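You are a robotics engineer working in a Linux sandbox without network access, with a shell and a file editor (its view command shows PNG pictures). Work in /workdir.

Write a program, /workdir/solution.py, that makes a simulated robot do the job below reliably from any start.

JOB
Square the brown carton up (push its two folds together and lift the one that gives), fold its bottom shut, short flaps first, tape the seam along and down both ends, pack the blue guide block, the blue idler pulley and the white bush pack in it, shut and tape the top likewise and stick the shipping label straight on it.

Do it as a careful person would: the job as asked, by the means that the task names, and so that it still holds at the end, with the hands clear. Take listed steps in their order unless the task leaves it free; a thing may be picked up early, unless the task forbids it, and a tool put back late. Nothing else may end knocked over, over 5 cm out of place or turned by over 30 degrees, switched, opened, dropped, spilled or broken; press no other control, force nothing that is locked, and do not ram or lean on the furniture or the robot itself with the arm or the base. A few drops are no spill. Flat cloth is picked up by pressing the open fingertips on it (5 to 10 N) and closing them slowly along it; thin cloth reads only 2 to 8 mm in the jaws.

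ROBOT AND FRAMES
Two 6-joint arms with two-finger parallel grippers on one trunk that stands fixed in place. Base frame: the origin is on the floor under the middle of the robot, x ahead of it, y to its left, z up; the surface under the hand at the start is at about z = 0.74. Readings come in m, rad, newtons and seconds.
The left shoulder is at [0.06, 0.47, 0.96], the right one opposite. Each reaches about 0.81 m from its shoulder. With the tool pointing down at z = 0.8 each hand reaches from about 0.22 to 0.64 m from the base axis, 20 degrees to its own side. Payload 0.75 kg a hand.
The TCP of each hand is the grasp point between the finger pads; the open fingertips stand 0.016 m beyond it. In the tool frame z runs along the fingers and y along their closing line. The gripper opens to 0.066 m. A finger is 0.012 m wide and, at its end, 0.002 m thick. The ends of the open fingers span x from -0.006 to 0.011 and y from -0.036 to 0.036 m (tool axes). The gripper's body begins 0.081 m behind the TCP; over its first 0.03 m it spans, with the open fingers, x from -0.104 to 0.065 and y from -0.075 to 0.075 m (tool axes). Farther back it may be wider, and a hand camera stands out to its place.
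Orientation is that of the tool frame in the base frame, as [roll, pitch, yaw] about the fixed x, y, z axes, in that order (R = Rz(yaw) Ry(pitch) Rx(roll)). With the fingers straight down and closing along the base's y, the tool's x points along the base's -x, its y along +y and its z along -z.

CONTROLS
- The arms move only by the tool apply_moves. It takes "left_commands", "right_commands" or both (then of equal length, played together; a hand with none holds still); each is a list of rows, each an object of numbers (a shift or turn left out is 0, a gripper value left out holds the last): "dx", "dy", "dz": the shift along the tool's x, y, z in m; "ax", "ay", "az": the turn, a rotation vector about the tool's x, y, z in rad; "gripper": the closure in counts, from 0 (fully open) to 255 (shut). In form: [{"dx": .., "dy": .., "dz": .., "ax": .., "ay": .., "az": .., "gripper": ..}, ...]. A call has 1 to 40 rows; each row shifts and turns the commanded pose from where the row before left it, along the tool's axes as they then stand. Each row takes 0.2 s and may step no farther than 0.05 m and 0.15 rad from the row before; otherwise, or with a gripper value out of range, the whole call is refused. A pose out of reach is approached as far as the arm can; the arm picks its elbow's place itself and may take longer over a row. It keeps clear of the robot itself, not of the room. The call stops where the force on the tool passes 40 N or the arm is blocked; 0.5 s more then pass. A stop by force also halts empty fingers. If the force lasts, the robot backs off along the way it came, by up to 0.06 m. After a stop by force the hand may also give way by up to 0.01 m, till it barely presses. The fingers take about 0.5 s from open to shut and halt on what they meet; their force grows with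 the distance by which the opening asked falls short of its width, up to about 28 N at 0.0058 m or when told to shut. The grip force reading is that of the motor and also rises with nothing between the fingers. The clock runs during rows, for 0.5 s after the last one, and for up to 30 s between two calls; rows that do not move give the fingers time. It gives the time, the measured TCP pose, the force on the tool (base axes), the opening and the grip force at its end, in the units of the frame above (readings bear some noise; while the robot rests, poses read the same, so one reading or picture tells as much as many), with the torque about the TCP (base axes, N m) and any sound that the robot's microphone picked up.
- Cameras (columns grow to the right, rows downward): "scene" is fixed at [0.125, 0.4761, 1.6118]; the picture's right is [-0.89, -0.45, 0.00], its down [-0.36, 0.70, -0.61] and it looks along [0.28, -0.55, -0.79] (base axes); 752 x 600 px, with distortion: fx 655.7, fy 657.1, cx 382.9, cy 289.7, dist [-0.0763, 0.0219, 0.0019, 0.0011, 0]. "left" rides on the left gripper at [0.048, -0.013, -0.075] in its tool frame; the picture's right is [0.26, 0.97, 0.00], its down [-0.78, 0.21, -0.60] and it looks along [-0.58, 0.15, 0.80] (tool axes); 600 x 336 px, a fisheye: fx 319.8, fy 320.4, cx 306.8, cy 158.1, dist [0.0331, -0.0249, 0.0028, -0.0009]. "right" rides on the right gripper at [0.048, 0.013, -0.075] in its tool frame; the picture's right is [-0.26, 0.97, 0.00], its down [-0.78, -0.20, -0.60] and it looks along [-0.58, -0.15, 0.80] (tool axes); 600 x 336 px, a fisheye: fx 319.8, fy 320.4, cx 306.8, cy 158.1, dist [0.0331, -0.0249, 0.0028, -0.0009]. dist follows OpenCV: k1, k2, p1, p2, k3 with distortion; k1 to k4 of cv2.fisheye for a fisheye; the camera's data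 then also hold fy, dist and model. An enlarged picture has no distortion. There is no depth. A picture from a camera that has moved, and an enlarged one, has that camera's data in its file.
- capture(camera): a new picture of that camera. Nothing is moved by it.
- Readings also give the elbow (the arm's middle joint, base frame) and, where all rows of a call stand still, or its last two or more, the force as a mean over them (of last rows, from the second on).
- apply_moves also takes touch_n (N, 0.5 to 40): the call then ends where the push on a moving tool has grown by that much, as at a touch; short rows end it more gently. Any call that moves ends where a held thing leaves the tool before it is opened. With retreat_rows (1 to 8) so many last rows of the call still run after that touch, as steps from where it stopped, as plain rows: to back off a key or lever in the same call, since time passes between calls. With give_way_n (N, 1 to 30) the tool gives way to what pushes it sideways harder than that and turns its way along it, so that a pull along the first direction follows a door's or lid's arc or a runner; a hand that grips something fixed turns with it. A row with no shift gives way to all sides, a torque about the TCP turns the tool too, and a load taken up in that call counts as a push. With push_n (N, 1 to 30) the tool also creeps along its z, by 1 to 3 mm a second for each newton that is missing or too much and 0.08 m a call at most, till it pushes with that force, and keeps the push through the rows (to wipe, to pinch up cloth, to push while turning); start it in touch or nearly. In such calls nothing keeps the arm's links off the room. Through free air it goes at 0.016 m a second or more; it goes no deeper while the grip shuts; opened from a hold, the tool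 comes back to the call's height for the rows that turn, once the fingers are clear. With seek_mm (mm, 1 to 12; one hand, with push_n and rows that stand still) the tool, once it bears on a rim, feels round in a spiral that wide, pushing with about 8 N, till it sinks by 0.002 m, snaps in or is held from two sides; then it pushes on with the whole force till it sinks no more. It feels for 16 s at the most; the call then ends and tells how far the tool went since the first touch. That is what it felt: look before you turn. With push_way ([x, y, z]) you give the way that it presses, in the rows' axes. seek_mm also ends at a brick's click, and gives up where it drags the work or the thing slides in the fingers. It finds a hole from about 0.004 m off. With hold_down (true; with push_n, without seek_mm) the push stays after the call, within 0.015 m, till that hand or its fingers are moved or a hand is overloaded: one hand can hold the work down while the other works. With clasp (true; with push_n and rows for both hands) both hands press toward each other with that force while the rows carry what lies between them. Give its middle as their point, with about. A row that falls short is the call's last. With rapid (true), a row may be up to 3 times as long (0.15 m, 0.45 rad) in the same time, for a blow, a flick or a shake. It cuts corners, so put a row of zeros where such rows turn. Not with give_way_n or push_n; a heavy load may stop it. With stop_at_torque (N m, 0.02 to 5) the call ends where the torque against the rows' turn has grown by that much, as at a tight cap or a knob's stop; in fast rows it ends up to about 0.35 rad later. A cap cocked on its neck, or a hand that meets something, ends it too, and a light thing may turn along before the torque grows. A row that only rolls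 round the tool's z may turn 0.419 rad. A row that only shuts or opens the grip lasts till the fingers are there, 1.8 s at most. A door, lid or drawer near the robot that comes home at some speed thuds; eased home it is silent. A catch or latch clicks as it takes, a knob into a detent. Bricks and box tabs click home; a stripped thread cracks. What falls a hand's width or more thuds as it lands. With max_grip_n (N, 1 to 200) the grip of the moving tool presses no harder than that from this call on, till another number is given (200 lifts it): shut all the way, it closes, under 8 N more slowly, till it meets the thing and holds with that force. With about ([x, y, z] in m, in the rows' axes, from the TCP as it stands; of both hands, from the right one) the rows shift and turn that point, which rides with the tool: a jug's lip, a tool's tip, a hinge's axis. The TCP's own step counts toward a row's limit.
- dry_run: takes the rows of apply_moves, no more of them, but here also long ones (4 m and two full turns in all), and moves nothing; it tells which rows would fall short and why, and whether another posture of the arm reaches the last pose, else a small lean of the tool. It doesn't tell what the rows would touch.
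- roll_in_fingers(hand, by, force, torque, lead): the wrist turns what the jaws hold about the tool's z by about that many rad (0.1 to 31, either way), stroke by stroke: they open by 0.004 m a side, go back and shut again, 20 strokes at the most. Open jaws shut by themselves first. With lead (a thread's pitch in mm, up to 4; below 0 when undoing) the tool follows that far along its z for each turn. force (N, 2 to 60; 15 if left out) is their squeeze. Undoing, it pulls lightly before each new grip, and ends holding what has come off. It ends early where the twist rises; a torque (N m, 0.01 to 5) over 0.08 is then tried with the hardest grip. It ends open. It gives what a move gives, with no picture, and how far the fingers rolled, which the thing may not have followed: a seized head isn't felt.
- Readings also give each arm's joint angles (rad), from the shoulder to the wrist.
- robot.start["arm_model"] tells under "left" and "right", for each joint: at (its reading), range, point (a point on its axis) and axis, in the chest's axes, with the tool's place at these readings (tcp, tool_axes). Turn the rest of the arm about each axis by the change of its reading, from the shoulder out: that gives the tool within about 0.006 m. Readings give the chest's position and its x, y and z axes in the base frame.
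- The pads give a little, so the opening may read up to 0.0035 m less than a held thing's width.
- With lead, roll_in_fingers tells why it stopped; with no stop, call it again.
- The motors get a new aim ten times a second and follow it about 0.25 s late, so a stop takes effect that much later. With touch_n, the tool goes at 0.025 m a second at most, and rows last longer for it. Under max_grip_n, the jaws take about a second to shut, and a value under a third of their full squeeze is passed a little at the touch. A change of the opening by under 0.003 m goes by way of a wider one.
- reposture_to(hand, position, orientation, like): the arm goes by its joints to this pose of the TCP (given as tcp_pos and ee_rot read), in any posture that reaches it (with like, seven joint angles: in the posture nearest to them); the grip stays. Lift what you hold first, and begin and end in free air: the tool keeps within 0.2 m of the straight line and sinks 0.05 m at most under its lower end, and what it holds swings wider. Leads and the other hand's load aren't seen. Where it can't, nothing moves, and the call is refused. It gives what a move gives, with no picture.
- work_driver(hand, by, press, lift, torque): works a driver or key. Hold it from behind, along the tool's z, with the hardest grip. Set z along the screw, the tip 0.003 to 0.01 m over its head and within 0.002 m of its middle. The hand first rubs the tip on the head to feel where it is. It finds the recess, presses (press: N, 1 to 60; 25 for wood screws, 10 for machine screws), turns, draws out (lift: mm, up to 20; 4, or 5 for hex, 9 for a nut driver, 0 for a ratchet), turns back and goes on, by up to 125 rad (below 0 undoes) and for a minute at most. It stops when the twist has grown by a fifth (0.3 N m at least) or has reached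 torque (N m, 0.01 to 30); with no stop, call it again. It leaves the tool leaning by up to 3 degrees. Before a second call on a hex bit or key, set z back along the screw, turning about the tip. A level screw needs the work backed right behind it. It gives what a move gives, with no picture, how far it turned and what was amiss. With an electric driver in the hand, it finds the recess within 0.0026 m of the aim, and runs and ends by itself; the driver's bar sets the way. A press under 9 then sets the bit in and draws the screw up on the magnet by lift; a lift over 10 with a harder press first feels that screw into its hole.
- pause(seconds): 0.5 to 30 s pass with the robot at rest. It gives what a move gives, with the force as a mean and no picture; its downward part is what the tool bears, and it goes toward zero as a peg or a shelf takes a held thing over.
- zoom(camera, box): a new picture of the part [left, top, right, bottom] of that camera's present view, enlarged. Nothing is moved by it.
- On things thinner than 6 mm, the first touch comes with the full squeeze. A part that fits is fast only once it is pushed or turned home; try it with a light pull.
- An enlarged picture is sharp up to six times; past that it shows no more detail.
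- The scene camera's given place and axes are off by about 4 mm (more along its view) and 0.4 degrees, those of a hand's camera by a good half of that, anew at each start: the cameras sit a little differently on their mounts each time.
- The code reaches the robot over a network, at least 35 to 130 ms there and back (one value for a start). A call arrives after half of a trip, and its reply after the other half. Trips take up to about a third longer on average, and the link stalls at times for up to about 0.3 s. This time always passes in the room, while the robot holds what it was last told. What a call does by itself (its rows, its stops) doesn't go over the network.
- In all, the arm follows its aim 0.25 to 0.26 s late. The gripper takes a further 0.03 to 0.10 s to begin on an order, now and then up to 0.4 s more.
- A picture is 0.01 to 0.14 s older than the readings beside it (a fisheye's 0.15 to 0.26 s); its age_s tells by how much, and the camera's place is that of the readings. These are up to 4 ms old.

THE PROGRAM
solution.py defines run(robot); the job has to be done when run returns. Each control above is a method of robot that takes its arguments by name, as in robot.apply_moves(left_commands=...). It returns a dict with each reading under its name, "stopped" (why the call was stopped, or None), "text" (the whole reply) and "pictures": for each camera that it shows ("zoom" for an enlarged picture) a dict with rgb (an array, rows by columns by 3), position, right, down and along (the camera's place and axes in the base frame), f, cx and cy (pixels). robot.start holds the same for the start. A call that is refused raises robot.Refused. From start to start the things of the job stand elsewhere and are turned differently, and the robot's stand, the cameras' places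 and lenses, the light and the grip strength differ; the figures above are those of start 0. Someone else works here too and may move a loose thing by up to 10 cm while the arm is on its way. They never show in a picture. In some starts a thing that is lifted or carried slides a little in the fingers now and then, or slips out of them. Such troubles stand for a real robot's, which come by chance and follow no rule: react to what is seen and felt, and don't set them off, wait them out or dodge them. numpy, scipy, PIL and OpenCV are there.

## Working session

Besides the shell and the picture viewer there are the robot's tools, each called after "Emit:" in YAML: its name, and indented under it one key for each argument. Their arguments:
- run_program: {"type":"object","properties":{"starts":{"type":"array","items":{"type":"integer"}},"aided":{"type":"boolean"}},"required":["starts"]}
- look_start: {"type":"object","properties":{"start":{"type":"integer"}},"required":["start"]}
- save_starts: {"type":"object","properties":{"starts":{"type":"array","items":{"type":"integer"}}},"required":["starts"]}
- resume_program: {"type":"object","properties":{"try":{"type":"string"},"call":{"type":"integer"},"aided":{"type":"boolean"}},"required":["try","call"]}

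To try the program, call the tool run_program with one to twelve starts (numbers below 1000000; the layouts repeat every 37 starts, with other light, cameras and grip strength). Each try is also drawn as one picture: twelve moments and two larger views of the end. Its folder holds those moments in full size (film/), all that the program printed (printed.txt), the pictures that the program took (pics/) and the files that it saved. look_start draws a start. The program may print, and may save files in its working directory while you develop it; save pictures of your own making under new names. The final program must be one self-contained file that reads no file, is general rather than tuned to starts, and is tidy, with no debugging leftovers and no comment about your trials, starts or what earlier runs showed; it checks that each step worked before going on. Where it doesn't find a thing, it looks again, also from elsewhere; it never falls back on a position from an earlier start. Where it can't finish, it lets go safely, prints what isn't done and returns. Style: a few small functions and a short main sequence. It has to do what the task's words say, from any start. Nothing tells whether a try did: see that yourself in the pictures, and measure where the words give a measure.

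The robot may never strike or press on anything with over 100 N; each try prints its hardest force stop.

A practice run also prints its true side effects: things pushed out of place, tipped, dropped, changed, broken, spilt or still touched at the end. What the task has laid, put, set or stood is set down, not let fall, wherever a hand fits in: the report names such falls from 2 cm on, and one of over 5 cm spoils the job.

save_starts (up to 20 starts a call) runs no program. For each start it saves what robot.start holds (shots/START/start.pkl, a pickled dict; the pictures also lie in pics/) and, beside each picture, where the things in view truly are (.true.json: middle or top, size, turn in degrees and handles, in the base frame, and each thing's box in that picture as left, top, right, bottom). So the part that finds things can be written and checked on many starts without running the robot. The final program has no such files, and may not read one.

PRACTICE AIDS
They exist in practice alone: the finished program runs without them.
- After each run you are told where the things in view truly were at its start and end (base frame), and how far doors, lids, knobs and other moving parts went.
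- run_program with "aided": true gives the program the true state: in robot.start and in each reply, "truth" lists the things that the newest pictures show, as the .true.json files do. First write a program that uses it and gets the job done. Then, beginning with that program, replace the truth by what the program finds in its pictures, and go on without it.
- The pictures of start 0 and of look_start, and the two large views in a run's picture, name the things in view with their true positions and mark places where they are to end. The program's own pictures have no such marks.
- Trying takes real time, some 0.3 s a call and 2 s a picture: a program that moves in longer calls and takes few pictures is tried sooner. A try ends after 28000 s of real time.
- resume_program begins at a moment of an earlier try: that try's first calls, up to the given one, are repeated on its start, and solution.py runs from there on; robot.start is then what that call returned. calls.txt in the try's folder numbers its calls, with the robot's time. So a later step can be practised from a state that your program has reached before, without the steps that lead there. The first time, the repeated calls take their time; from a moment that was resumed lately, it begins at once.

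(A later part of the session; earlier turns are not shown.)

```bash
cd /workdir; cat src/b_vision.py src/c_bench.py
```

```text
# ------------------------------------------------------------------ the things

HALF_LENGTH, HALF_WIDTH, WALL, FLAP, CARD = 0.12, 0.085, 0.101, 0.085, 0.0035
FOLD, FLAT_SIDE, SLOT = HALF_LENGTH + HALF_WIDTH, WALL / 2 + FLAP, HALF_LENGTH - HALF_WIDTH
LABEL_HEIGHT = 0.075
ROLLER = vec(0.11, -0.061, 0.029)


class Thing(NamedTuple):
    """Something to look for: its colour, its convex parts, and the merit and share of marking that prove it."""
    name: str
    colour: str
    solids: list
    proof: float = 0.5
    marking: float = 0
    roll: float = 0

    @property
    def corners(self):
        return np.vstack(self.solids)

    @property
    def size(self):
        return np.ptp(self.corners, axis=0)

    def tipped(self, roll, pitch=0):
        """The thing as it rests on another of its sides."""
        solids = [(solid - self.size * Z / 2) @ (turn(Y, pitch) @ turn(X, roll)).T for solid in self.solids]
        lowest = np.vstack(solids)[:, 2].min()
        return self._replace(solids=[solid - lowest * Z for solid in solids], roll=roll)


BLOCK = Thing("guide block", "blue", [cuboid((-0.052, 0.052), (-0.026, 0.026), (0, 0.028))])
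PULLEY = Thing("idler pulley", "blue", [cylinder(0, 0, 0.027, (0, 0.026))])
PACK = Thing("bush pack", "pale", [cuboid((-0.035, 0.035), (-0.0225, 0.0225), (0, 0.03))])
GOODS = BLOCK, PULLEY, PACK
LABEL = Thing("label", "white", [cuboid((-0.057, 0.057), (-0.038, 0.038), [LABEL_HEIGHT])])
FLAT = Thing("carton", "card", [cuboid((-FLAT_SIDE, FLAT_SIDE), (-0.203, 0.203), (0.002, 0.011))], 0.4)
ROLL = cylinder(0, 0, 0.054, (0.005, 0.053))
GUN = Thing("tape gun", "gun", [ROLL, cuboid((-0.188, -0.06), (-0.038, -0.016), (0.014, 0.044))], 0.45, 0.1)
UNDER_PLATE = GUN._replace(solids=[ROLL[ROLL[:, 1] > 0.01], np.minimum(GUN.solids[1], (-0.083, 1, 1))])
SHAPES = {BLOCK.name: [BLOCK, BLOCK.tipped(90)],
          PULLEY.name: [PULLEY, PULLEY.tipped(90)],
          PACK.name: [PACK, PACK.tipped(90), PACK.tipped(90, 90)],
          GUN.name: [GUN, UNDER_PLATE.tipped(180), GUN.tipped(90, -6), GUN.tipped(-90, -21)]}


def lying_tube(angle):
    """The carton opened by an angle, in the frame in which it lay flat."""
    lower = cuboid((-FLAT_SIDE, FLAT_SIDE), (-SLOT, FOLD), [0.002])
    return Thing("carton", "card", [np.vstack([lower, lower + 2 * HALF_WIDTH * vec(0, -cos(angle), sin(angle))])], 0.4)


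def standing_box(top, short, far, near):
    """The carton on end, with its upper short flaps and each long one folded in by these angles."""
    def flap(hinge, inwards, angle):
        return np.vstack([hinge, hinge + FLAP * (sin(angle) * inwards + cos(angle) * Z)])

    width, length = (-HALF_WIDTH, HALF_WIDTH), (-HALF_LENGTH, HALF_LENGTH)
    return Thing("carton", "card", [cuboid(width, length, (0, top)),
                                    *(flap(cuboid(width, [y], [top]), -np.sign(y) * Y, short) for y in length),
                                    flap(cuboid([HALF_WIDTH], length, [top]), -X, far),
                                    flap(cuboid([-HALF_WIDTH], length, [top]), X, near)], 0.3)


# ------------------------------------------------------------------ vision

def tones(picture):
    """Brightness, warmth and yellowness; shade changes only the first."""
    red, green, blue = np.log(cv2.GaussianBlur(picture["rgb"].astype(np.float32), (0, 0), 1) + 4).transpose(2, 0, 1)
    return green, red - blue, 2 * green - red - blue


def table_tint(picture):
    """Warmth and yellowness of the table top as this camera renders them."""
    light, warm, yellow = tones(picture)
    plain = (np.abs(yellow - np.median(yellow)) < 0.15) & (light > 3.3)
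    brown = plain & (warm > np.percentile(warm[plain], 93) - 0.2)
    return vec(np.median(warm[brown]), np.percentile(yellow[brown], 33))


def colour_maps(picture, tint):
    """For each colour 1 where it shows, more at a marking, -1 where it does not and 0 where the robot may hide it."""
    light, warm, yellow = tones(picture)
    warm, yellow = warm - tint[0], yellow - tint[1]
    brown = np.abs(warm) < 0.22
    light = light - np.median(light[brown & (np.abs(yellow) < 0.04)])
    grey = (np.abs(warm + 0.62) < 0.36) & (np.abs(yellow) < 0.25)
    hidden = cv2.morphologyEx(grey.astype(np.uint8), cv2.MORPH_OPEN, np.ones((7, 7))) > 0
    green = (yellow > 0.35) & (np.abs(warm + 0.8) < 0.4)
    tape, red = (yellow > 0.2) & (warm > 0.25), (yellow < -0.4) & (warm > 0.1)
    white = cv2.morphologyEx((grey & (light > 0.6)).astype(np.uint8), cv2.MORPH_CLOSE, np.ones((5, 5))) > 0
    elsewhere = np.where(hidden, 0.0, -1.0)
    return {"light": light,
            "warm": warm,
            "yellow": yellow,
            "shown": 1.0 - hidden,
            "table": 1.0 * (brown & (np.abs(yellow) < 0.06) & (light < 0.35)),
            "card": np.where(warm > -0.22, np.clip(yellow / 0.045 - 1, -1, 1), 0),
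            "blue": np.where(warm < -1.2, 1, elsewhere),
            "pale": np.where(green, 3, np.where(grey & (light > -0.3), 1, elsewhere)),
            "white": np.where(white, 1.0, -1.0),
            "tape": 1.0 * tape,
            "gun": np.where(red, 2, np.where(tape, 1, elsewhere))}


class View:
    """A picture, and where its camera truly was."""

    def __init__(self, picture, tint, arm=None):
        self.picture, self.arm, self.maps = picture, arm, colour_maps(picture, tint)
        self.mount = np.array(picture["position"]), np.column_stack([picture[k] for k in ("right", "down", "along")])
        if arm:
            self.read_joints = arm.read_joints
            self.mount = (arm.read_axes.T @ (self.mount[0] - arm.read_tcp) - TIP_BEYOND_TCP * Z,
                          arm.read_axes.T @ self.mount[1])

    def correct(self, scene_error):
        (position, axes), error = self.mount, self.arm.camera_error if self.arm else scene_error
        self.position, self.axes = position + axes @ error[:3], axes @ rotation(error[3:])
        if self.arm:
            tool = self.arm.forward(self.read_joints + self.arm.joint_error)
            self.position, self.axes = tool.to_world(self.position), tool.axes @ self.axes
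        return self

    def project(self, points):
        lens, k = self.picture, self.picture["dist"]
        x, y, z = np.moveaxis((points - self.position) @ self.axes, -1, 0)
        if lens.get("model") == "fisheye":
            off = np.hypot(x, y) + 1e-9
            angle = np.arctan2(off, z)
            gain = angle * np.polyval([*k[::-1], 1], np.minimum(angle, 1.4) ** 2) / off
            u, v = x * gain, y * gain
        else:
            x, y = x / z, y / z
            square = x * x + y * y
            gain = 1 + k[0] * square + k[1] * square ** 2 + 2 * (k[2] * y + k[3] * x)
            u, v = x * gain + k[3] * square, y * gain + k[2] * square
        return np.array([v * lens["fy"] + lens["cy"], u * lens["f"] + lens["cx"]])

    def sample(self, colour, points):
        return map_coordinates(self.maps[colour], self.project(points), order=1, output=np.float32)

    def blank(self, colour, solid):
        """Take no notice of a colour where the solid stands."""
        cv2.fillConvexPoly(self.maps[colour], cv2.convexHull(self.project(solid)[::-1].T.astype(np.int32)), 0)

    def along_rays(self, points, height):
        """Where the lines of sight through the points are at this height."""
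        rays = points - self.position
        return self.position + rays * ((height - self.position[2]) / rays[..., 2])[..., None]


def level_grid(centre, half, cell):
    steps = np.arange(-half, half + 1) * cell
    return centre + np.stack([*np.meshgrid(steps, steps), np.zeros((steps.size, steps.size))], axis=-1)


def silhouette(view, thing, place, centre, half, cell):
    """The cells of a level grid that the thing covers in the view, and a rim around them."""
    inside = np.zeros((2 * half + 1, 2 * half + 1), np.float32)
    for solid in thing.solids:
        cells = (view.along_rays(place.to_world(solid), centre[2]) - centre)[:, :2] / cell + half
        cv2.fillConvexPoly(inside, cv2.convexHull(np.round(cells * 16).astype(np.int32)), 1, shift=4)
    width = half // 10 * 2 + 1
    return inside, cv2.dilate(inside, cv2.getStructuringElement(cv2.MORPH_ELLIPSE, (width, width))) - inside


def match(view, thing, place, reach, yaws, half):
    """Slide and turn the thing's silhouette over the view; give the best place, its merit and the cell size."""
    centre = place.at(z=thing.corners[:, 2].mean())
    turned = np.vstack([place._replace(yaw=yaw).to_world(thing.corners) for yaw in yaws])
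    cell = 1.15 * np.abs(view.along_rays(turned, centre[2]) - centre).max() / half
    slack = int(reach / cell) + 1
    patch = view.sample(thing.colour, level_grid(centre, half + slack, cell))
    results, rim_weight = [], 3 if reach > 0.1 else 1
    for yaw in yaws:
        inside, rim = silhouette(view, thing, place._replace(yaw=yaw), centre, half, cell)
        _, score, _, (column, row) = cv2.minMaxLoc(cv2.matchTemplate(patch, inside - rim_weight * rim, cv2.TM_CCORR))
        window = patch[row:row + len(inside), column:column + len(inside)]
        merit = np.average(np.minimum(window, 1), weights=inside) - np.average(window > 0, weights=rim)
        merit *= np.average(window > 1, weights=inside) >= thing.marking
        results.append((score, merit, Place(place.x + (column - slack) * cell, place.y + (row - slack) * cell, yaw)))
    _, merit, place = max(results)
    return place, merit, cell


def locate(view, thing, place, reach, swing):
    """Find the thing within a reach and a swing of a place. Merit 1 is a whole, clean outline."""
    for half, step, next_swing in (20, 10, swing), (30, 6, 8), (60, 2, 2.5), (120, 0.5, 0):
        yaws = place.yaw + step * np.arange(-(swing // step), swing // step + 1)
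        place, merit, cell = match(view, thing, place, reach, yaws, half)
        reach, swing = 4 * cell, min(swing, next_swing)
    return place._replace(yaw=wrap(place.yaw)), merit


def identify(view, shapes, place, reach, swing):
    """The shape that fits the view best and its place, or None."""
    sightings = [(shape, *locate(view, shape, place, reach, swing)) for shape in shapes if view]
    proven = [(shape, seen, merit) for shape, seen, merit in sightings if merit > shape.proof]
    return max(proven, key=lambda sighting: sighting[2])[:2] if proven else None
# ------------------------------------------------------------------ the bench

HIGH = 1.0
MIDDLE = Place(0.45, -0.15, 0)
WHOLE_TABLE = cuboid((0.32, 0.6), (-0.55, -0.33, -0.1, 0.1, 0.3), [TABLE])


def sight_clearance(arm, joints, eye, points):
    """How far the arm stays from the lines of sight to the points."""
    bones = arm.skeleton(joints)[0]
    body = np.linspace(bones[:-1], bones[1:], 6).reshape(-1, 1, 3)
    return norm(body - np.linspace(eye, points, 30).reshape(-1, 3)).min()


def eye_pose(arm, eye, target, roll):
    """The pose in which the hand's camera is at the eye and sees the target between the open fingers."""
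    sight = unit(target - eye)
    axes = turn(sight, roll) @ frame(sight, target - arm.shoulder + Z) @ frame(vec(-0.72, 0.19 * arm.side, 0.66), -X).T
    return Pose(eye - axes @ (0.048, -0.013 * arm.side, -0.091), axes, OPEN)


class Bench(Rig):
    """The robot with its cameras, and where things were last seen."""

    def __init__(self, robot):
        super().__init__(robot)
        pictures = robot.start["pictures"]
        self.tints = {name: table_tint(picture) for name, picture in pictures.items()}
        self.scene_eye, self.scene_error = np.array(pictures["scene"]["position"]), np.zeros(6)
        self.places, self.carton = {}, FLAT
        self.gun_home = self.table_front = self.table_left = self.load = None

    @property
    def headroom(self):
        """The height at which the fingertips pass over everything on the table."""
        return TABLE + max(0.14, self.carton.size[2] + 0.045)

    def look(self, arm=None):
        """A view from the arm's camera, or else from the scene camera."""
        name = arm.name if arm else "scene"
        self.wait(0.6)
        picture = self.call("capture", camera=name)["pictures"][name]
        return View(picture, self.tints[name], arm).correct(self.scene_error)

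    def stand_clear(self, arms, points):
        """Fold the arms up where they hide none of the points from the scene camera."""
        def merit(arm, waist):
            joints = arm.posture_for([folded(arm, waist)])
            room = sight_clearance(arm, joints, self.scene_eye, points)
            return min(room, 0.09) - 0.003 * abs(joints[0] - arm.joints[0])

        def folded(arm, waist):
            return Pose(arm.shoulder + turn(Z, waist) @ (0.27, 0, 0.09), pointing(waist, 90), OPEN)

        waists = {arm: max(arm.side * vec(-105, -20, 10, 40), key=lambda waist: merit(arm, waist)) for arm in arms}
        plan = {arm: [folded(arm, waist)] for arm, waist in waists.items()}
        self.travel({arm: way for arm, way in plan.items() if norm(way[0].tip - arm.aim.tip) > 0.03}, HIGH + 0.05)

    def look_closely(self, arm, target, height, rolls=(0, 40, -40, 90, -90), aside=0, back=0.05):
        """A view of the target from the arm's camera, or None where the arm cannot bring it there."""
        home = turn(Z, bearing(arm.shoulder - target)) @ X
        for nearer, roll in itertools.product(np.arange(0, 0.5, 0.04), rolls):
            pose = eye_pose(arm, target + back * turn(Z, aside) @ home + nearer * home + height * Z, target, roll)
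            joints = arm.posture_for([pose])
            if joints is not None and 0.25 < abs(joints[4]) < 1.9 and pose.tip[0] < 0.58 and pose.tip[1] > -0.62:
                self.travel({arm: [pose]}, HIGH)
                return self.look(arm)
        return None

    def views_of(self, points):
        """The scene with the arms out of it, then the table spot by spot from their cameras."""
        self.stand_clear(self.arms, points)
        yield self.look()
        middle = points.mean(axis=0)
        for target in middle, *sorted(WHOLE_TABLE, key=lambda spot: norm(spot - middle)):
            arm = min(self.arms, key=lambda arm: norm(arm.shoulder - target))
            self.stand_clear([other for other in self.arms if other is not arm], points)
            yield self.look_closely(arm, target, 0.38)

    def find(self, shapes, reach, swing):
        """Which of its shapes a thing has now and where it is, sought around where it was."""
        name, place = shapes[0].name, self.places[shapes[0].name]
        for view in self.views_of(place.to_world(shapes[0].corners)):
            if view and name != FLAT.name:
                view.blank(shapes[0].colour, self.places[FLAT.name].to_world(self.carton.corners))
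            sighting = identify(view, shapes, place, reach, swing)
            if sighting:
                self.places[name] = sighting[1]
                return sighting
        raise Failed(f"the {name} is not to be seen")


# ------------------------------------------------------------------ calibration

def flat_outline():
    """Points on the edges of the flat carton's upper layer, and the outward normals there."""
    short, long, crease = FLAT_SIDE - CARD, FLAT_SIDE, WALL / 2
    end, near, far = FOLD - CARD, SLOT + 0.0045, SLOT - 0.0045
    edges = [((0, FOLD), (crease, FOLD), Y), ((crease, end), (short, end), Y), ((short, end), (short, near), X),
             ((short, near), (crease, near), -Y), ((crease, far), (long, far), Y), ((long, far), (long, -end), X),
             ((long, -end), (crease, -end), -Y), ((crease, -FOLD), (0, -FOLD), -Y)]
    half = np.array([((x, y, np.interp(y, (SLOT, FOLD), (0.013, 0.0075))) + 0.0012 * normal, normal)
                     for a, b, normal in edges for x, y in np.linspace(a, b, int(norm(vec(*a) - b) / 0.008))[1:-1]])
    return np.concatenate([half, half * (-1, 1, 1)]).swapaxes(0, 1)


OUTLINE, OUTWARD = flat_outline()
VIEWPOINTS = [(0.34, -130, 0, 0), (0.29, -75, -40, 0.2), (0.4, -25, 40, 0),
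              (0.29, 25, 0, 0.3), (0.38, 75, 40, 0.2), (0.31, 130, -20, 0)]
JOINT_SPREAD = vec(0.02, 0.017, 0.016, 0.055, 0.017, 0.03)
CAMERA_SPREAD = vec(0.004, 0.004, 0.007, 0.007, 0.007, 0.007)
ERROR_SPREAD = np.r_[np.tile(np.r_[JOINT_SPREAD, 0.55 * CAMERA_SPREAD], 2), CAMERA_SPREAD, 0.1, 0.1, 20]


def edge_rays(view, place, reach):
    """Which outline points show as edges near where the place puts them, and the camera's rays to them."""
    points, normals = place.to_world(OUTLINE), OUTWARD @ place.axes.T
    probes = points + np.linspace(-reach, reach, 60)[:, None, None] * normals

    def beyond(colour, distance):
        return view.sample(colour, probes + distance * normals)

    if reach > 0.015:
        drop = sum(beyond("card", -distance) - beyond("card", distance) for distance in (0.002, 0.005, 0.008)) - 4
    else:
        drop = np.exp(beyond("light", -0.002)) - np.exp(beyond("light", 0.002)) - 0.15
        drop *= (beyond("card", -0.005) > -0.3) & (np.sum(unit(view.position - points) * normals, axis=1) < 0.35)
    edges = probes[drop.argmax(axis=0), np.arange(len(points))]
    good = (drop.max(axis=0) > 0) & (view.sample("shown", edges + 0.006 * normals) > 0.9)
    return good, (edges[good] - view.position) @ view.axes


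def fit_errors(bench, views, place):
    """Find the joint and camera errors that make all views agree on the flat carton; say whether they do."""
    def adopt(scaled):
        errors = scaled * ERROR_SPREAD
        for arm, own in zip(bench.arms, errors[:24].reshape(2, 12)):
            arm.joint_error, arm.camera_error = own[:6], own[6:]
        bench.scene_error = errors[24:30]
        for view in views:
            view.correct(bench.scene_error)
        return Place(*(errors[30:] + place))

    def misses(scaled):
        now, lengths = adopt(scaled), []
        for view, (good, rays) in zip(views, sightings):
            hits = now.to_local(view.along_rays(view.position + rays @ view.axes.T, TABLE + OUTLINE[good, 2]))
            lengths.append(np.sum((hits - OUTLINE[good]) * OUTWARD[good], axis=1))
        return np.concatenate(lengths)

    def cost(scaled):
        miss = misses(scaled)
        return np.r_[miss / np.sqrt(1 + np.abs(miss) / (0.2 * reach)) / 0.002, scaled]

    scaled = np.zeros(len(ERROR_SPREAD))
    for reach in 0.03, 0.02, 0.01, 0.005:
        seen = adopt(scaled)
        sightings = [edge_rays(view, locate(view, FLAT, seen, 0.09, 12)[0] if reach > 0.025 else seen, reach) for view in views]
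        scaled = least_squares(cost, scaled, ftol=1e-4).x
    bench.places[FLAT.name] = adopt(scaled)
    return np.percentile(np.abs(misses(scaled)), 75) < 0.0016 and np.percentile([good.mean() for good, _ in sightings], 25) > 0.25


def find_flat(bench, reach):
    """The flat carton, with its y towards the fold that is nearer to the slots in its upper side."""
    (_, place), view = bench.find([FLAT], reach, 90), bench.look()
    slots = vec(*(cuboid((-0.12, -0.1, -0.08, 0.08, 0.1, 0.12), [y], [0.012]) for y in np.arange(0.02, 0.05, 0.001)))
    bench.places[FLAT.name] = min(place, place._replace(yaw=wrap(place.yaw + 180)),
                                  key=lambda turned: view.sample("light", turned.to_world(slots)).mean(axis=1).min())
    return bench.places[FLAT.name]


def match_tints(bench, arm, views, scene):
    """Take the table's tint in a hand's camera from the spots where the scene camera sees it bare."""
    grid = level_grid(MIDDLE.at(), 50, 0.01)
    bare = grid[cv2.blur(scene.sample("table", grid), (7, 7)) > 0.7]
    warm, yellow, shown = (np.concatenate([view.sample(key, bare) for view in views]) for key in ("warm", "yellow", "shown"))
    plain = (shown > 0.9) & (np.abs(warm) < 0.25)
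    bench.tints[arm.name] += vec(np.median(warm[plain]), np.median(yellow[plain]))
    for view in views:
        view.maps = colour_maps(view.picture, bench.tints[arm.name])


def calibrate(bench):
    """Learn where the hands and cameras truly are by looking at the flat carton from many sides."""
    bench.places[FLAT.name] = MIDDLE
    for twist in 0, 25, -25:
        place, views = find_flat(bench, 0.4), [bench.look()]
        for arm in bench.arms:
            own = list(filter(None, [bench.look_closely(arm, place.at(), height, roll + twist + vec(0, 20, -20), aside, back)
                                     for height, roll, aside, back in VIEWPOINTS]))
            match_tints(bench, arm, own, views[0])
            views += own
            bench.stand_clear([arm], WHOLE_TABLE)
        if find_flat(bench, 0.2).is_near(place, 0.005, 2) and fit_errors(bench, views, place):
            for arm in bench.arms:
                arm.aim_here()
            return
    raise Failed("the cameras do not agree on the flat carton")
```

```bash
cd /workdir; cat src/d_goods.py src/e_gun.py src/f_erect.py
```

```text
# ------------------------------------------------------------------ the goods

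FEEDER = cuboid((-0.057, 0.087), (-0.06, 0.06), (0, LABEL_HEIGHT + 0.003))
WORK_ZONE = cuboid((0.1, 0.53), (-0.7, 0.17), (TABLE - 0.1, TABLE + 0.1))
GRIP_HEIGHT = 0.008


def survey(bench):
    """Find the things of the job and the edges of the table."""
    for thing in (LABEL, *GOODS):
        bench.places[thing.name] = Place(0.42, 0.15, 0)
        bench.find([thing], 0.4, 90)
    bench.places[GUN.name] = Place(0.45, -0.55, 0)
    _, bench.gun_home = bench.find([GUN], 0.4, 180)
    bench.stand_clear(bench.arms, WHOLE_TABLE)
    grid = level_grid(vec(0.5, 0.2, TABLE), 80, 0.005)
    bare = cv2.medianBlur(bench.look().sample("table", grid), 5) > 0.5
    bench.table_front = grid[0, bare.sum(axis=0) > 20, 0].min()
    bench.table_left = grid[bare.sum(axis=1) > 20, 0, 1].max()


def hand_points(gap):
    """Points on the outside of the hand, from between its fingertips."""
    fingers = [(x * (0.006 + 0.36 * up), side * (gap / 2 + thickness), -up) for up in np.arange(0, 0.08, 0.007)
               for thickness in (0.1 * up, 0.003 + 0.43 * up) for x in (-1, 0, 1) for side in (-1, 1)]
    return np.vstack([fingers, cuboid((-0.02, 0.02), np.linspace(-0.075, 0.075, 7), [-0.094]),
                      cuboid([0.065], (-0.03, 0.03), [-0.085])])


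def obstacles(bench, thing):
    """The solids that the hand has to keep off when it handles this thing."""
    others = [LABEL._replace(solids=[FEEDER]), bench.carton, *GOODS]
    return [bench.places[other.name].to_world(other.corners) for other in others if other.name != thing.name]


def grips(thing):
    """Ways to hold the thing across its width, in its own frame, each with how far it is from plain and central."""
    length, width, _ = thing.size
    play = 0.6 * (length - width)
    for yaw, offset, lean in itertools.product(range(0, 360, 180 if play > 0.005 else 20), {0, play, -play}, (0, 25, -25)):
        grip = Pose(vec(offset, 0, GRIP_HEIGHT), pointing(yaw, 90 + lean), min(OPEN, width + 0.016))
        yield grip, abs(offset) / 20 + abs(lean) / 20000


def gripping(place, grip, cant=0):
    """Where the hand is when it holds a thing at the place by this grip; a canted hand reaches farther."""
    return Pose(place.to_world(grip.tip + 0.012 * abs(sin(cant)) * Z), place.axes @ turn(X, cant) @ grip.axes, grip.gap)


def best_grasp(bench, thing, place):
    """The reachable pose with most room for the hand, and the grip that it gives."""
    arm, solids, options = bench.left, obstacles(bench, thing), []
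    for (grip, oddness), cant in itertools.product(grips(thing), (0, 12, -12, 24, -24)):
        pose = gripping(place, grip, cant)
        joints = arm.posture_for([pose.backed(0.06), pose, pose.but(0.04 * Z + 0.005 * unit(pose.tip - arm.shoulder))])
        if joints is not None:
            room, strain = clearance(pose.to_world(hand_points(pose.gap)), solids), abs(joints[5]) + 4 * abs(cant)
            options.append((min(room, 0.004) + min(room, 0.02) / 50 - oddness - strain / 20000, pose, grip))
    if not options:
        raise Failed(f"the {thing.name} is out of reach")
    return max(options, key=lambda option: option[0])[1:]


def within_reach(arm, poses, *then):
    """The poses, leant away from the shoulder as far as the arm's reach demands."""
    across = turn(Z, bearing(poses[0].tip - arm.shoulder)) @ Y
    options = ([pose.but(axes=turn(across, -lean) @ pose.axes) for pose in poses] for lean in range(0, 65, 4))
    return next((leant for leant in options if arm.reaches(*leant, *then)), poses)


def overhead(arm, pose, height):
    return within_reach(arm, [pose.slack(height * Z, speed=FAST)], pose)[0]


def find_good(bench, thing):
    return bench.find(SHAPES[thing.name], 0.4, 90)


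def hover_and_look(bench, thing):
    """Find the thing and look at it once more from above; give its shape and place."""
    arm = bench.left
    for _ in range(4):
        shape, place = find_good(bench, thing)
        grasp, _ = best_grasp(bench, shape, place)
        bench.travel({arm: [overhead(arm, grasp.but(0.05 * grasp.axes[:, 0], gap=OPEN), bench.headroom - TABLE), grasp]}, bench.headroom)
        sighting = identify(bench.look(arm), SHAPES[thing.name], place, 0.03, 90)
        if sighting:
            return sighting
    return find_good(bench, thing)


def holds(bench):
    return bench.load is not None and abs(bench.left.gap - bench.load[0].size[1] + 0.002) < 0.007


def pick(bench, thing):
    """Lift the thing with the left hand, and note its shape and the grip as the load."""
    arm = bench.left
    for _ in range(6):
        shape, place = hover_and_look(bench, thing)
        grasp, grip = best_grasp(bench, shape, place)
        bench.perform({arm: [overhead(arm, grasp.backed(0.05), 0.08), grasp.backed(0.035 + shape.roll / 3000)]}, bench.headroom)
        bench.settle(arm)
        bench.move({arm: [grasp.but(speed=SLOW)]})
        if arm.pose.tip[2] < grasp.tip[2] + 0.009:
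            shut, out = grasp.but(gap=SHUT), 0.033 * Z + 0.025 * unit(place.at() - bench.places[LABEL.name].at())
            bench.move({arm: [*[shut] * 4, shut.but(out * Z, speed=SLOW), *within_reach(arm, [shut.but(out), shut.but(out + 0.09 * Z)])]})
            bench.load = shape, grip.but(gap=SHUT)
            if holds(bench):
                return
            bench.load = None
            if arm.gap > 0.01:
                bench.move({arm: [shut.but(out * Z), shut.but(0.005 * Z, speed=SLOW), grasp.but(0.005 * Z, gap=OPEN)]})
        bench.move({arm: [overhead(arm, grasp.but(gap=OPEN), 0.12)]})
    raise Failed(f"the {thing.name} cannot be picked up")


def free_spot(bench, shape, grip):
    """A place beside the work zone with room for the thing, and the hand's pose there: canted, to lay a tipped thing flat."""
    def merit(place, pose):
        corners = place.to_world(np.vstack([shape.corners, shape.corners + (0, -0.05 * (pose.axes.T @ place.axes)[2, 1], 0)]))
        margin = min(corners[:, 0].min() - bench.table_front, bench.table_left - corners[:, 1].max(),
                     clearance(corners, [WORK_ZONE]) + 0.01)
        if margin < 0.012 or not bench.left.reaches(pose.backed(0.04), pose, pose.but(0.12 * Z)):
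            return -1
        room = clearance(np.vstack([corners, pose.to_world(hand)]), solids)
        return min(room, 0.03) + min(margin, 0.03) / 3 - place.y / 100

    solids, hand = obstacles(bench, shape), hand_points(OPEN)
    places = [Place(*spot) for spot in cuboid(np.arange(0.3, 0.57, 0.02), np.arange(0.2, 0.5, 0.02), (0, 90, 180, 270))]
    options = [(place, gripping(place, grip, cant)) for place in places for cant in ((44, -44) if shape.roll else [0])]
    return max(options, key=lambda option: merit(*option))


def set_aside(bench):
    """Put the load of the left hand down where there is room."""
    arm, (place, down) = bench.left, free_spot(bench, *bench.load)
    down, away = down.but(0.002 * Z), down.backed(0.04, gap=OPEN, speed=SLOW)
    bench.travel({arm: [down.but(0.12 * Z), down]}, bench.headroom)
    if holds(bench):
        bench.move({arm: [down.but(0.04 * Z), down.but(push=-2 * Z, speed=SLOW)]})
        bench.move({arm: [arm.aim.slack(gap=OPEN)] * 2 + [away, overhead(arm, away, 0.09)]})
    bench.places[bench.load[0].name], bench.load = place, None


def in_the_way(bench, thing):
    return clearance(bench.places[thing.name].to_world(thing.corners), [WORK_ZONE]) < -0.01


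def clear_goods(bench):
    """Move the goods away from where the carton is worked on."""
    for _ in range(9):
        pending = [thing for thing in GOODS if in_the_way(bench, thing)]
        if not pending:
            return
        pick(bench, max(pending, key=lambda thing: bench.places[thing.name].y))
        set_aside(bench)
        for thing in GOODS:
            find_good(bench, thing)
    raise Failed("the goods cannot be moved out of the way")
# ------------------------------------------------------------------ the tape gun

GUN_GRIP = Pose(vec(-0.07, -0.027, 0.005), pointing(0, 47, 180))
GUN_HOLD = Pose(vec(-0.063, -0.027, 0.007), pointing(0, 42, 180))
GUN_MASS_CENTRE, GUN_WEIGHT = vec(0.0, -0.015, 0.029), 4.4
GUN_PARK, GUN_SPOT = Place(0.52, -0.61, 0), Place(0.45, -0.52, 0)


def gun_pose(grip, roller, axes, force=ZERO, speed=SLOW):
    """The hand's pose that puts the gun's roller at a point, bears the gun and presses the roller with a force."""
    to_tip, weight = axes @ (grip.tip - ROLLER), GUN_WEIGHT * Z
    twist = np.cross(force, to_tip) + np.cross(axes @ (GUN_MASS_CENTRE - grip.tip), weight)
    return Pose(roller + to_tip, axes @ grip.axes, SHUT, force + weight, twist, speed)


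def gun_over(place, grip, height, speed=SLOW):
    return gun_pose(grip, place.to_world(ROLLER) + height * Z, place.axes, speed=speed)


def has_gun(arm):
    return 0.012 < arm.gap < 0.03


def gun_grasp(arm, place):
    """The grasp on the handle, swung a little if the wrist's limits ask for it; None if it is out of reach."""
    grasp = gripping(place, GUN_GRIP).but(gap=0.05)
    swung = [grasp.but(axes=turn(Z, swing) @ grasp.axes) for swing in (0, 3, -3, 6, -6, 9, -9, 12, -12)]
    return next((pose for pose in swung if arm.reaches(pose, pose.but(0.12 * Z))), None)


def find_gun(bench):
    """How and where the gun lies, seen from close by if possible."""
    for _ in range(2):
        place = bench.places[GUN.name]
        sighting = identify(bench.look_closely(bench.right, place.at(-0.05), 0.34), SHAPES[GUN.name], place, 0.12, 180)
        if sighting:
            bench.places[GUN.name] = sighting[1]
            break
        sighting = bench.find(SHAPES[GUN.name], 0.7, 180)
    return sighting


def tip_gun_flat(bench, shape, place):
    """Push the gun, which stands on its edge, over onto its plate."""
    arm, side = bench.right, np.sign(shape.roll)
    way = [Pose(place.at(0, side * across, height), arm.radial(place.at(), 80), SHUT, speed=SLOW)
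           for across, height in ((-0.06, 0.2), (-0.06, 0.09), (0.05, 0.085), (0.05, 0.2))]
    bench.perform({arm: within_reach(arm, way)}, bench.headroom + 0.05)


def by_handle_end(shape, place, roll, angles, gap=SHUT):
    """The hand, fingers down, on the end of the handle as the gun is raised about its nose through these angles."""
    nose = vec(0.11, -0.027 * cos(shape.roll), 0.012)
    return [Pose(place.to_world(nose - turn(Y, angle) @ (0.27, 0, 0) - 0.02 * sin(angle) * Z), pointing(place.yaw, 90, roll),
                 gap, speed=SLOW) for angle in angles]


def drag_gun(bench, shape, place):
    """Draw the gun by its handle to where it can be gripped; from upside down it is hung up and turned round."""
    arm, angles = bench.right, range(0, 91, 15) if shape.roll else (0, 4)
    for roll in 0, 180:
        up = within_reach(arm, by_handle_end(shape, place, roll, angles))
        down = within_reach(arm, by_handle_end(GUN, GUN_SPOT, roll + shape.roll, angles[::-1]))
        if shape.roll:
            up, down = [*up, up[-1].but(0.03 * Z)], [down[0].but(0.03 * Z), *down]
        else:
            up += [within_reach(arm, by_handle_end(GUN, place.towards(GUN_SPOT, share / 8), roll, [4]))[0] for share in range(9)]
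        if arm.reaches(*up):
            bench.perform({arm: [overhead(arm, up[0].but(gap=OPEN), 0.1), up[0].but(gap=OPEN), *[up[0]] * 3, *up]}, bench.headroom)
            if has_gun(arm):
                bench.perform({arm: down}, TABLE)
            bench.move({arm: [arm.aim.but(gap=OPEN)] * 2 + [overhead(arm, down[-1].but(gap=OPEN), 0.15)]})
            bench.places[GUN.name] = GUN_SPOT
            return
    raise Failed("the tape gun lies out of reach")


def take_gun(bench):
    arm = bench.right
    for _ in range(8):
        shape, place = find_gun(bench)
        grasp = gun_grasp(arm, place)
        if abs(shape.roll) == 90:
            tip_gun_flat(bench, shape, place)
        elif shape.roll or not grasp or abs(place.yaw) > 50:
            drag_gun(bench, shape, place)
        else:
            bench.perform({arm: [grasp.but(0.12 * Z), grasp.but(0.05 * Z), grasp.but(speed=SLOW)]}, bench.headroom)
            bench.move({arm: [grasp.but(gap=SHUT)] * 4 + [gun_over(place, GUN_GRIP, 0.06).but(axes=grasp.axes)]})
            if has_gun(arm):
                return
            bench.move({arm: [grasp.but(0.12 * Z)]})
    raise Failed("the tape gun cannot be picked up")


def lay_gun(bench, place):
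    arm, down = bench.right, gun_grasp(bench.right, place) or gripping(place, GUN_GRIP).but(gap=0.05)
    above = gun_over(place, GUN_GRIP, 0.06).but(axes=down.axes)
    bench.travel({arm: [above, down]}, above.tip[2])
    if has_gun(arm):
        bench.move({arm: [above.but(-0.03 * Z), down.but(gap=SHUT, speed=CREEP)]})
        bench.move({arm: [arm.aim.slack(gap=0.05)] * 2 + [down.but(0.06 * Z, speed=SLOW), down.but(0.12 * Z)]})
    bench.places[GUN.name] = place


def put_gun(bench, goal):
    """See to it that the gun lies at the goal."""
    for _ in range(6):
        if has_gun(bench.right):
            lay_gun(bench, goal)
        shape, place = find_gun(bench)
        if not shape.roll and place.is_near(goal, 0.025, 18):
            return
        take_gun(bench)
    raise Failed("the tape gun cannot be put in its place")


def make_room(bench):
    clear_goods(bench)
    if bench.places[GUN.name].to_world(GUN.corners)[:, 1].max() > GUN_PARK.y + 0.07:
        put_gun(bench, GUN_PARK)
# ------------------------------------------------------------------ squaring the carton up

LINED_UP = Place(0.37, -0.235, 0)


def sliding(arm, start, goal, spot):
    """Waypoints that press steep fingertips on a spot of the flat carton and take it to the goal; or None."""
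    tips = [start.towards(goal, min(1, 1.6 * share))._replace(yaw=start.towards(goal, share).yaw).at(*spot, 0.011 - 0.002 * arm.side)
            for share in np.linspace(0, 1, 9)]
    tips.append(tips[-1] + 0.012 * unit(tips[-1] - tips[0]))
    for dip, swing in itertools.product((75, 85, 65, 55), (0, 25)):
        way = [Pose(tip, arm.radial(tip, dip, swing), SHUT, -8 * Z, speed=SLOW) for tip in tips]
        way = [way[0].slack(0.06 * Z), way[0].slack(0.02 * Z), way[0].but(push=-3 * Z, speed=CREEP), *way, way[-1].slack(0.06 * Z)]
        if arm.reaches(*way):
            return way
    return None


def slide_flat(bench, start, goal):
    """Slide the flat carton under both hands, or under the right one alone where the left does not reach."""
    spots = [vec(0.11 * cos(angle), 0.17 * sin(angle)) for angle in vec(95, 115, 75, 135, 55) - start.towards(goal, 0.5).yaw]
    plans = [{arm: sliding(arm, start, goal, share * spot) for arm, share in zip(bench.arms, (1, -0.5))} for spot in spots]
    for plan in *plans, {bench.right: sliding(bench.right, start, goal, (0, 0))}:
        if all(plan.values()):
            bench.travel(plan, TABLE + 0.18)
            bench.move({arm: way[1:3] for arm, way in plan.items()})
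            for arm in plan:
                arm.aim = plan[arm][3]
                bench.bear(arm, -Z)
            return bench.move({arm: way[3:] for arm, way in plan.items()})
    raise Failed("the flat carton is out of reach")


def line_up(bench):
    """Bring the flat carton square in front of the robot, with both folds in reach."""
    for _ in range(7):
        place = find_flat(bench, 0.25)
        if place.is_near(LINED_UP, 0.018, 6):
            return place
        slide_flat(bench, place, LINED_UP)
        bench.places[FLAT.name] = LINED_UP
    raise Failed("the flat carton cannot be lined up")


def on_fold(place, angle, ahead=0, down=0, speed=SLOW):
    """The right hand with its upper fingertip in the fold, when the carton is opened by this angle."""
    axes = place.axes @ turn(X, np.interp(angle, (60, 135), (40, -5))) @ pointing(0, 90)
    fold = place.at(0, -SLOT - 2 * HALF_WIDTH * cos(angle), CARD + 2 * HALF_WIDTH * sin(angle))
    return Pose(fold - 0.0075 * axes[:, 1], axes, 0.011, place.axes @ (0, ahead, -down), speed=speed)


def at_fold(place, ahead=0, speed=SLOW):
    """The left hand with its fingertips on the table against the left fold."""
    axes = place.axes @ turn(X, -41) @ pointing(180, 90)
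    return Pose(place.at(0, FOLD + 0.002, 0.001), axes, SHUT, place.axes @ (0, -ahead, -2), speed=speed)


def raise_fold(bench, place):
    """Push the folds together and lift the right one till the walls stand; say whether it gave."""
    left, right = bench.arms
    ends = {left: at_fold(place, 15, CREEP), right: on_fold(place, 2, 15, 2, CREEP)}
    ways = {}
    for arm, end in ends.items():
        beside = end.but(place.axes @ (0, min(0, 0.03 * arm.side), 0), push=-2 * Z)
        ways[arm] = [overhead(arm, beside, 0.1), beside.slack(0.02 * Z, speed=FAST), beside, end.but(push=-2 * Z), end]
    bench.travel({left: ways[left], right: [*ways[right], on_fold(place, 90), on_fold(place, 136)]}, TABLE + 0.15)
    bench.move(ways)
    for stages in ((14, 13, 1), (25, 8, 2), (37, 6, 2), (50, 5, 2)), ((63, 5, 3), (76, 4, 5), (90, 3, 8)):
        bench.move({left: [at_fold(place, ahead) for _, ahead, _ in stages],
                    right: [on_fold(place, *stage) for stage in stages]})
        if norm(left.pose.tip - right.pose.tip) > 2 * FOLD - 0.01:
            bench.move({arm: way[::-1] for arm, way in ways.items()})
            return False
    return True


def bend_beyond_square(bench, place):
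    """Slide the carton clear of the label and fold it over so far that it springs back square."""
    left, right, place = *bench.arms, place.shifted(0, -0.05)
    bench.move({left: [left.aim.slack(0.008 * Z), at_fold(place, 4).but(0.008 * Z)],
                right: [right.aim, on_fold(place, 90, 2, 5), on_fold(place, 92, 3, 14)]})
    bench.bear(right, -Z)
    bench.move({left: [left.aim.slack(place.axes @ away, speed=FAST) for away in ((0, 0.05, 0.03), (0, 0.2, 0.15))]})
    bench.move({right: [on_fold(place, *stage) for stage in ((102, 1, 11), (114, 0, 8), (126, 0, 6), (134, 0, 5))]})
    bench.wait(5)
    bench.move({right: [*(on_fold(place, angle) for angle in (124, 112, 100)), on_fold(place, 90).but(0.06 * Z)]})
    bench.places[FLAT.name] = place


def find_tube(bench):
    """Where the lying carton is, and by what angle it is open."""
    def sighting(angle):
        seen, merit = locate(scene, lying_tube(angle), place, 0.15, 20)
        return merit + sum(locate(view, lying_tube(angle), seen, 0, 0)[1] for view in closer if view), seen, angle

    place = bench.places[FLAT.name]
    bench.stand_clear(bench.arms, place.to_world(lying_tube(90).corners))
    scene, closer = bench.look(), [bench.look_closely(bench.left, place.at(0, HALF_WIDTH, HALF_WIDTH), 0.22, back=0.33)]
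    _, bench.places[FLAT.name], angle = max(map(sighting, (2, 20, 40, 60, 75, 83, 90, 97, 105)))
    return bench.places[FLAT.name], angle


def square_up(bench):
    for _ in range(4):
        place = line_up(bench).shifted(0, 0.01)
        if raise_fold(bench, place):
            bend_beyond_square(bench, place)
        place, angle = find_tube(bench)
        if angle > 70:
            return
        if angle > 10:
            slide_flat(bench, place, LINED_UP)
    raise Failed("the carton does not open")


# ------------------------------------------------------------------ carrying the carton

STATION = Place(0.387, -0.16, 39)


class Clasp(NamedTuple):
    """Both hands on the end walls: the open left one rolls the carton, the shut right one is its pivot."""
    place: Place
    height: float
    roll: float = 60
    lean: float = 40

    def towards(self, goal, share):
        return Clasp(self.place.towards(goal.place, share), *((1 - share) * vec(*self[1:]) + share * vec(*goal[1:])))

    def hands(self, squeeze=0, raised=0.0, apart=0.0, speed=SLOW):
        along, axes = self.place.axes @ Y, self.place.axes @ turn(Y, self.roll) @ pointing(-90, self.lean)
        middle, half = self.place.at(z=self.height + raised), (HALF_LENGTH + 0.006 + apart) * along
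        return (Pose(middle + half, axes, 0.06, -squeeze * along, speed=speed),
                Pose(middle - half, pointing(80 + self.place.yaw / 2, 30), SHUT, squeeze * along, speed=speed))


def carry(bench, start, goal, squeeze=14):
    """Clasp the carton, lift it as high as its roll needs and set it down again; say whether it was held."""
    def plan(*stages):
        return dict(zip(bench.arms, zip(*stages)))

    def held(*stages):
        bench.move(plan(*stages))
        return norm(bench.left.pose.tip - bench.right.pose.tip) > 2 * HALF_LENGTH

    level = 0.19 if start.roll != goal.roll else start.height + 0.012
    way = [start.towards(goal, share)._replace(height=level).hands(squeeze, speed=0.1) for share in np.linspace(0, 1, 9)]
    there = [start.hands(0, 0.13, 0.05), start.hands(0, 0.015, 0.025, FAST), start.hands(), start.hands(squeeze)]
    bench.travel(plan(*there, *way, goal.hands()), max(HIGH, bench.headroom))
    end = goal if held(*there) else start
    carried = end is goal and held(*way) and held(goal.hands(squeeze, -0.005))
    bench.move(plan(end.hands(), end.hands(), end.hands(0, 0.015, 0.025), end.hands(0, 0.15, 0.05, FAST)))
    bench.places[FLAT.name] = end.place
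    return carried


def stand_on_end(bench):
    tube = bench.places[FLAT.name]
    for _ in range(3):
        if carry(bench, Clasp(tube.shifted(0, HALF_WIDTH), HALF_WIDTH, -90, 2 - tube.yaw), Clasp(STATION, FLAT_SIDE, 0, 35), 9):
            return
        tube, _ = find_tube(bench)
    raise Failed("the carton cannot be stood on end")
```

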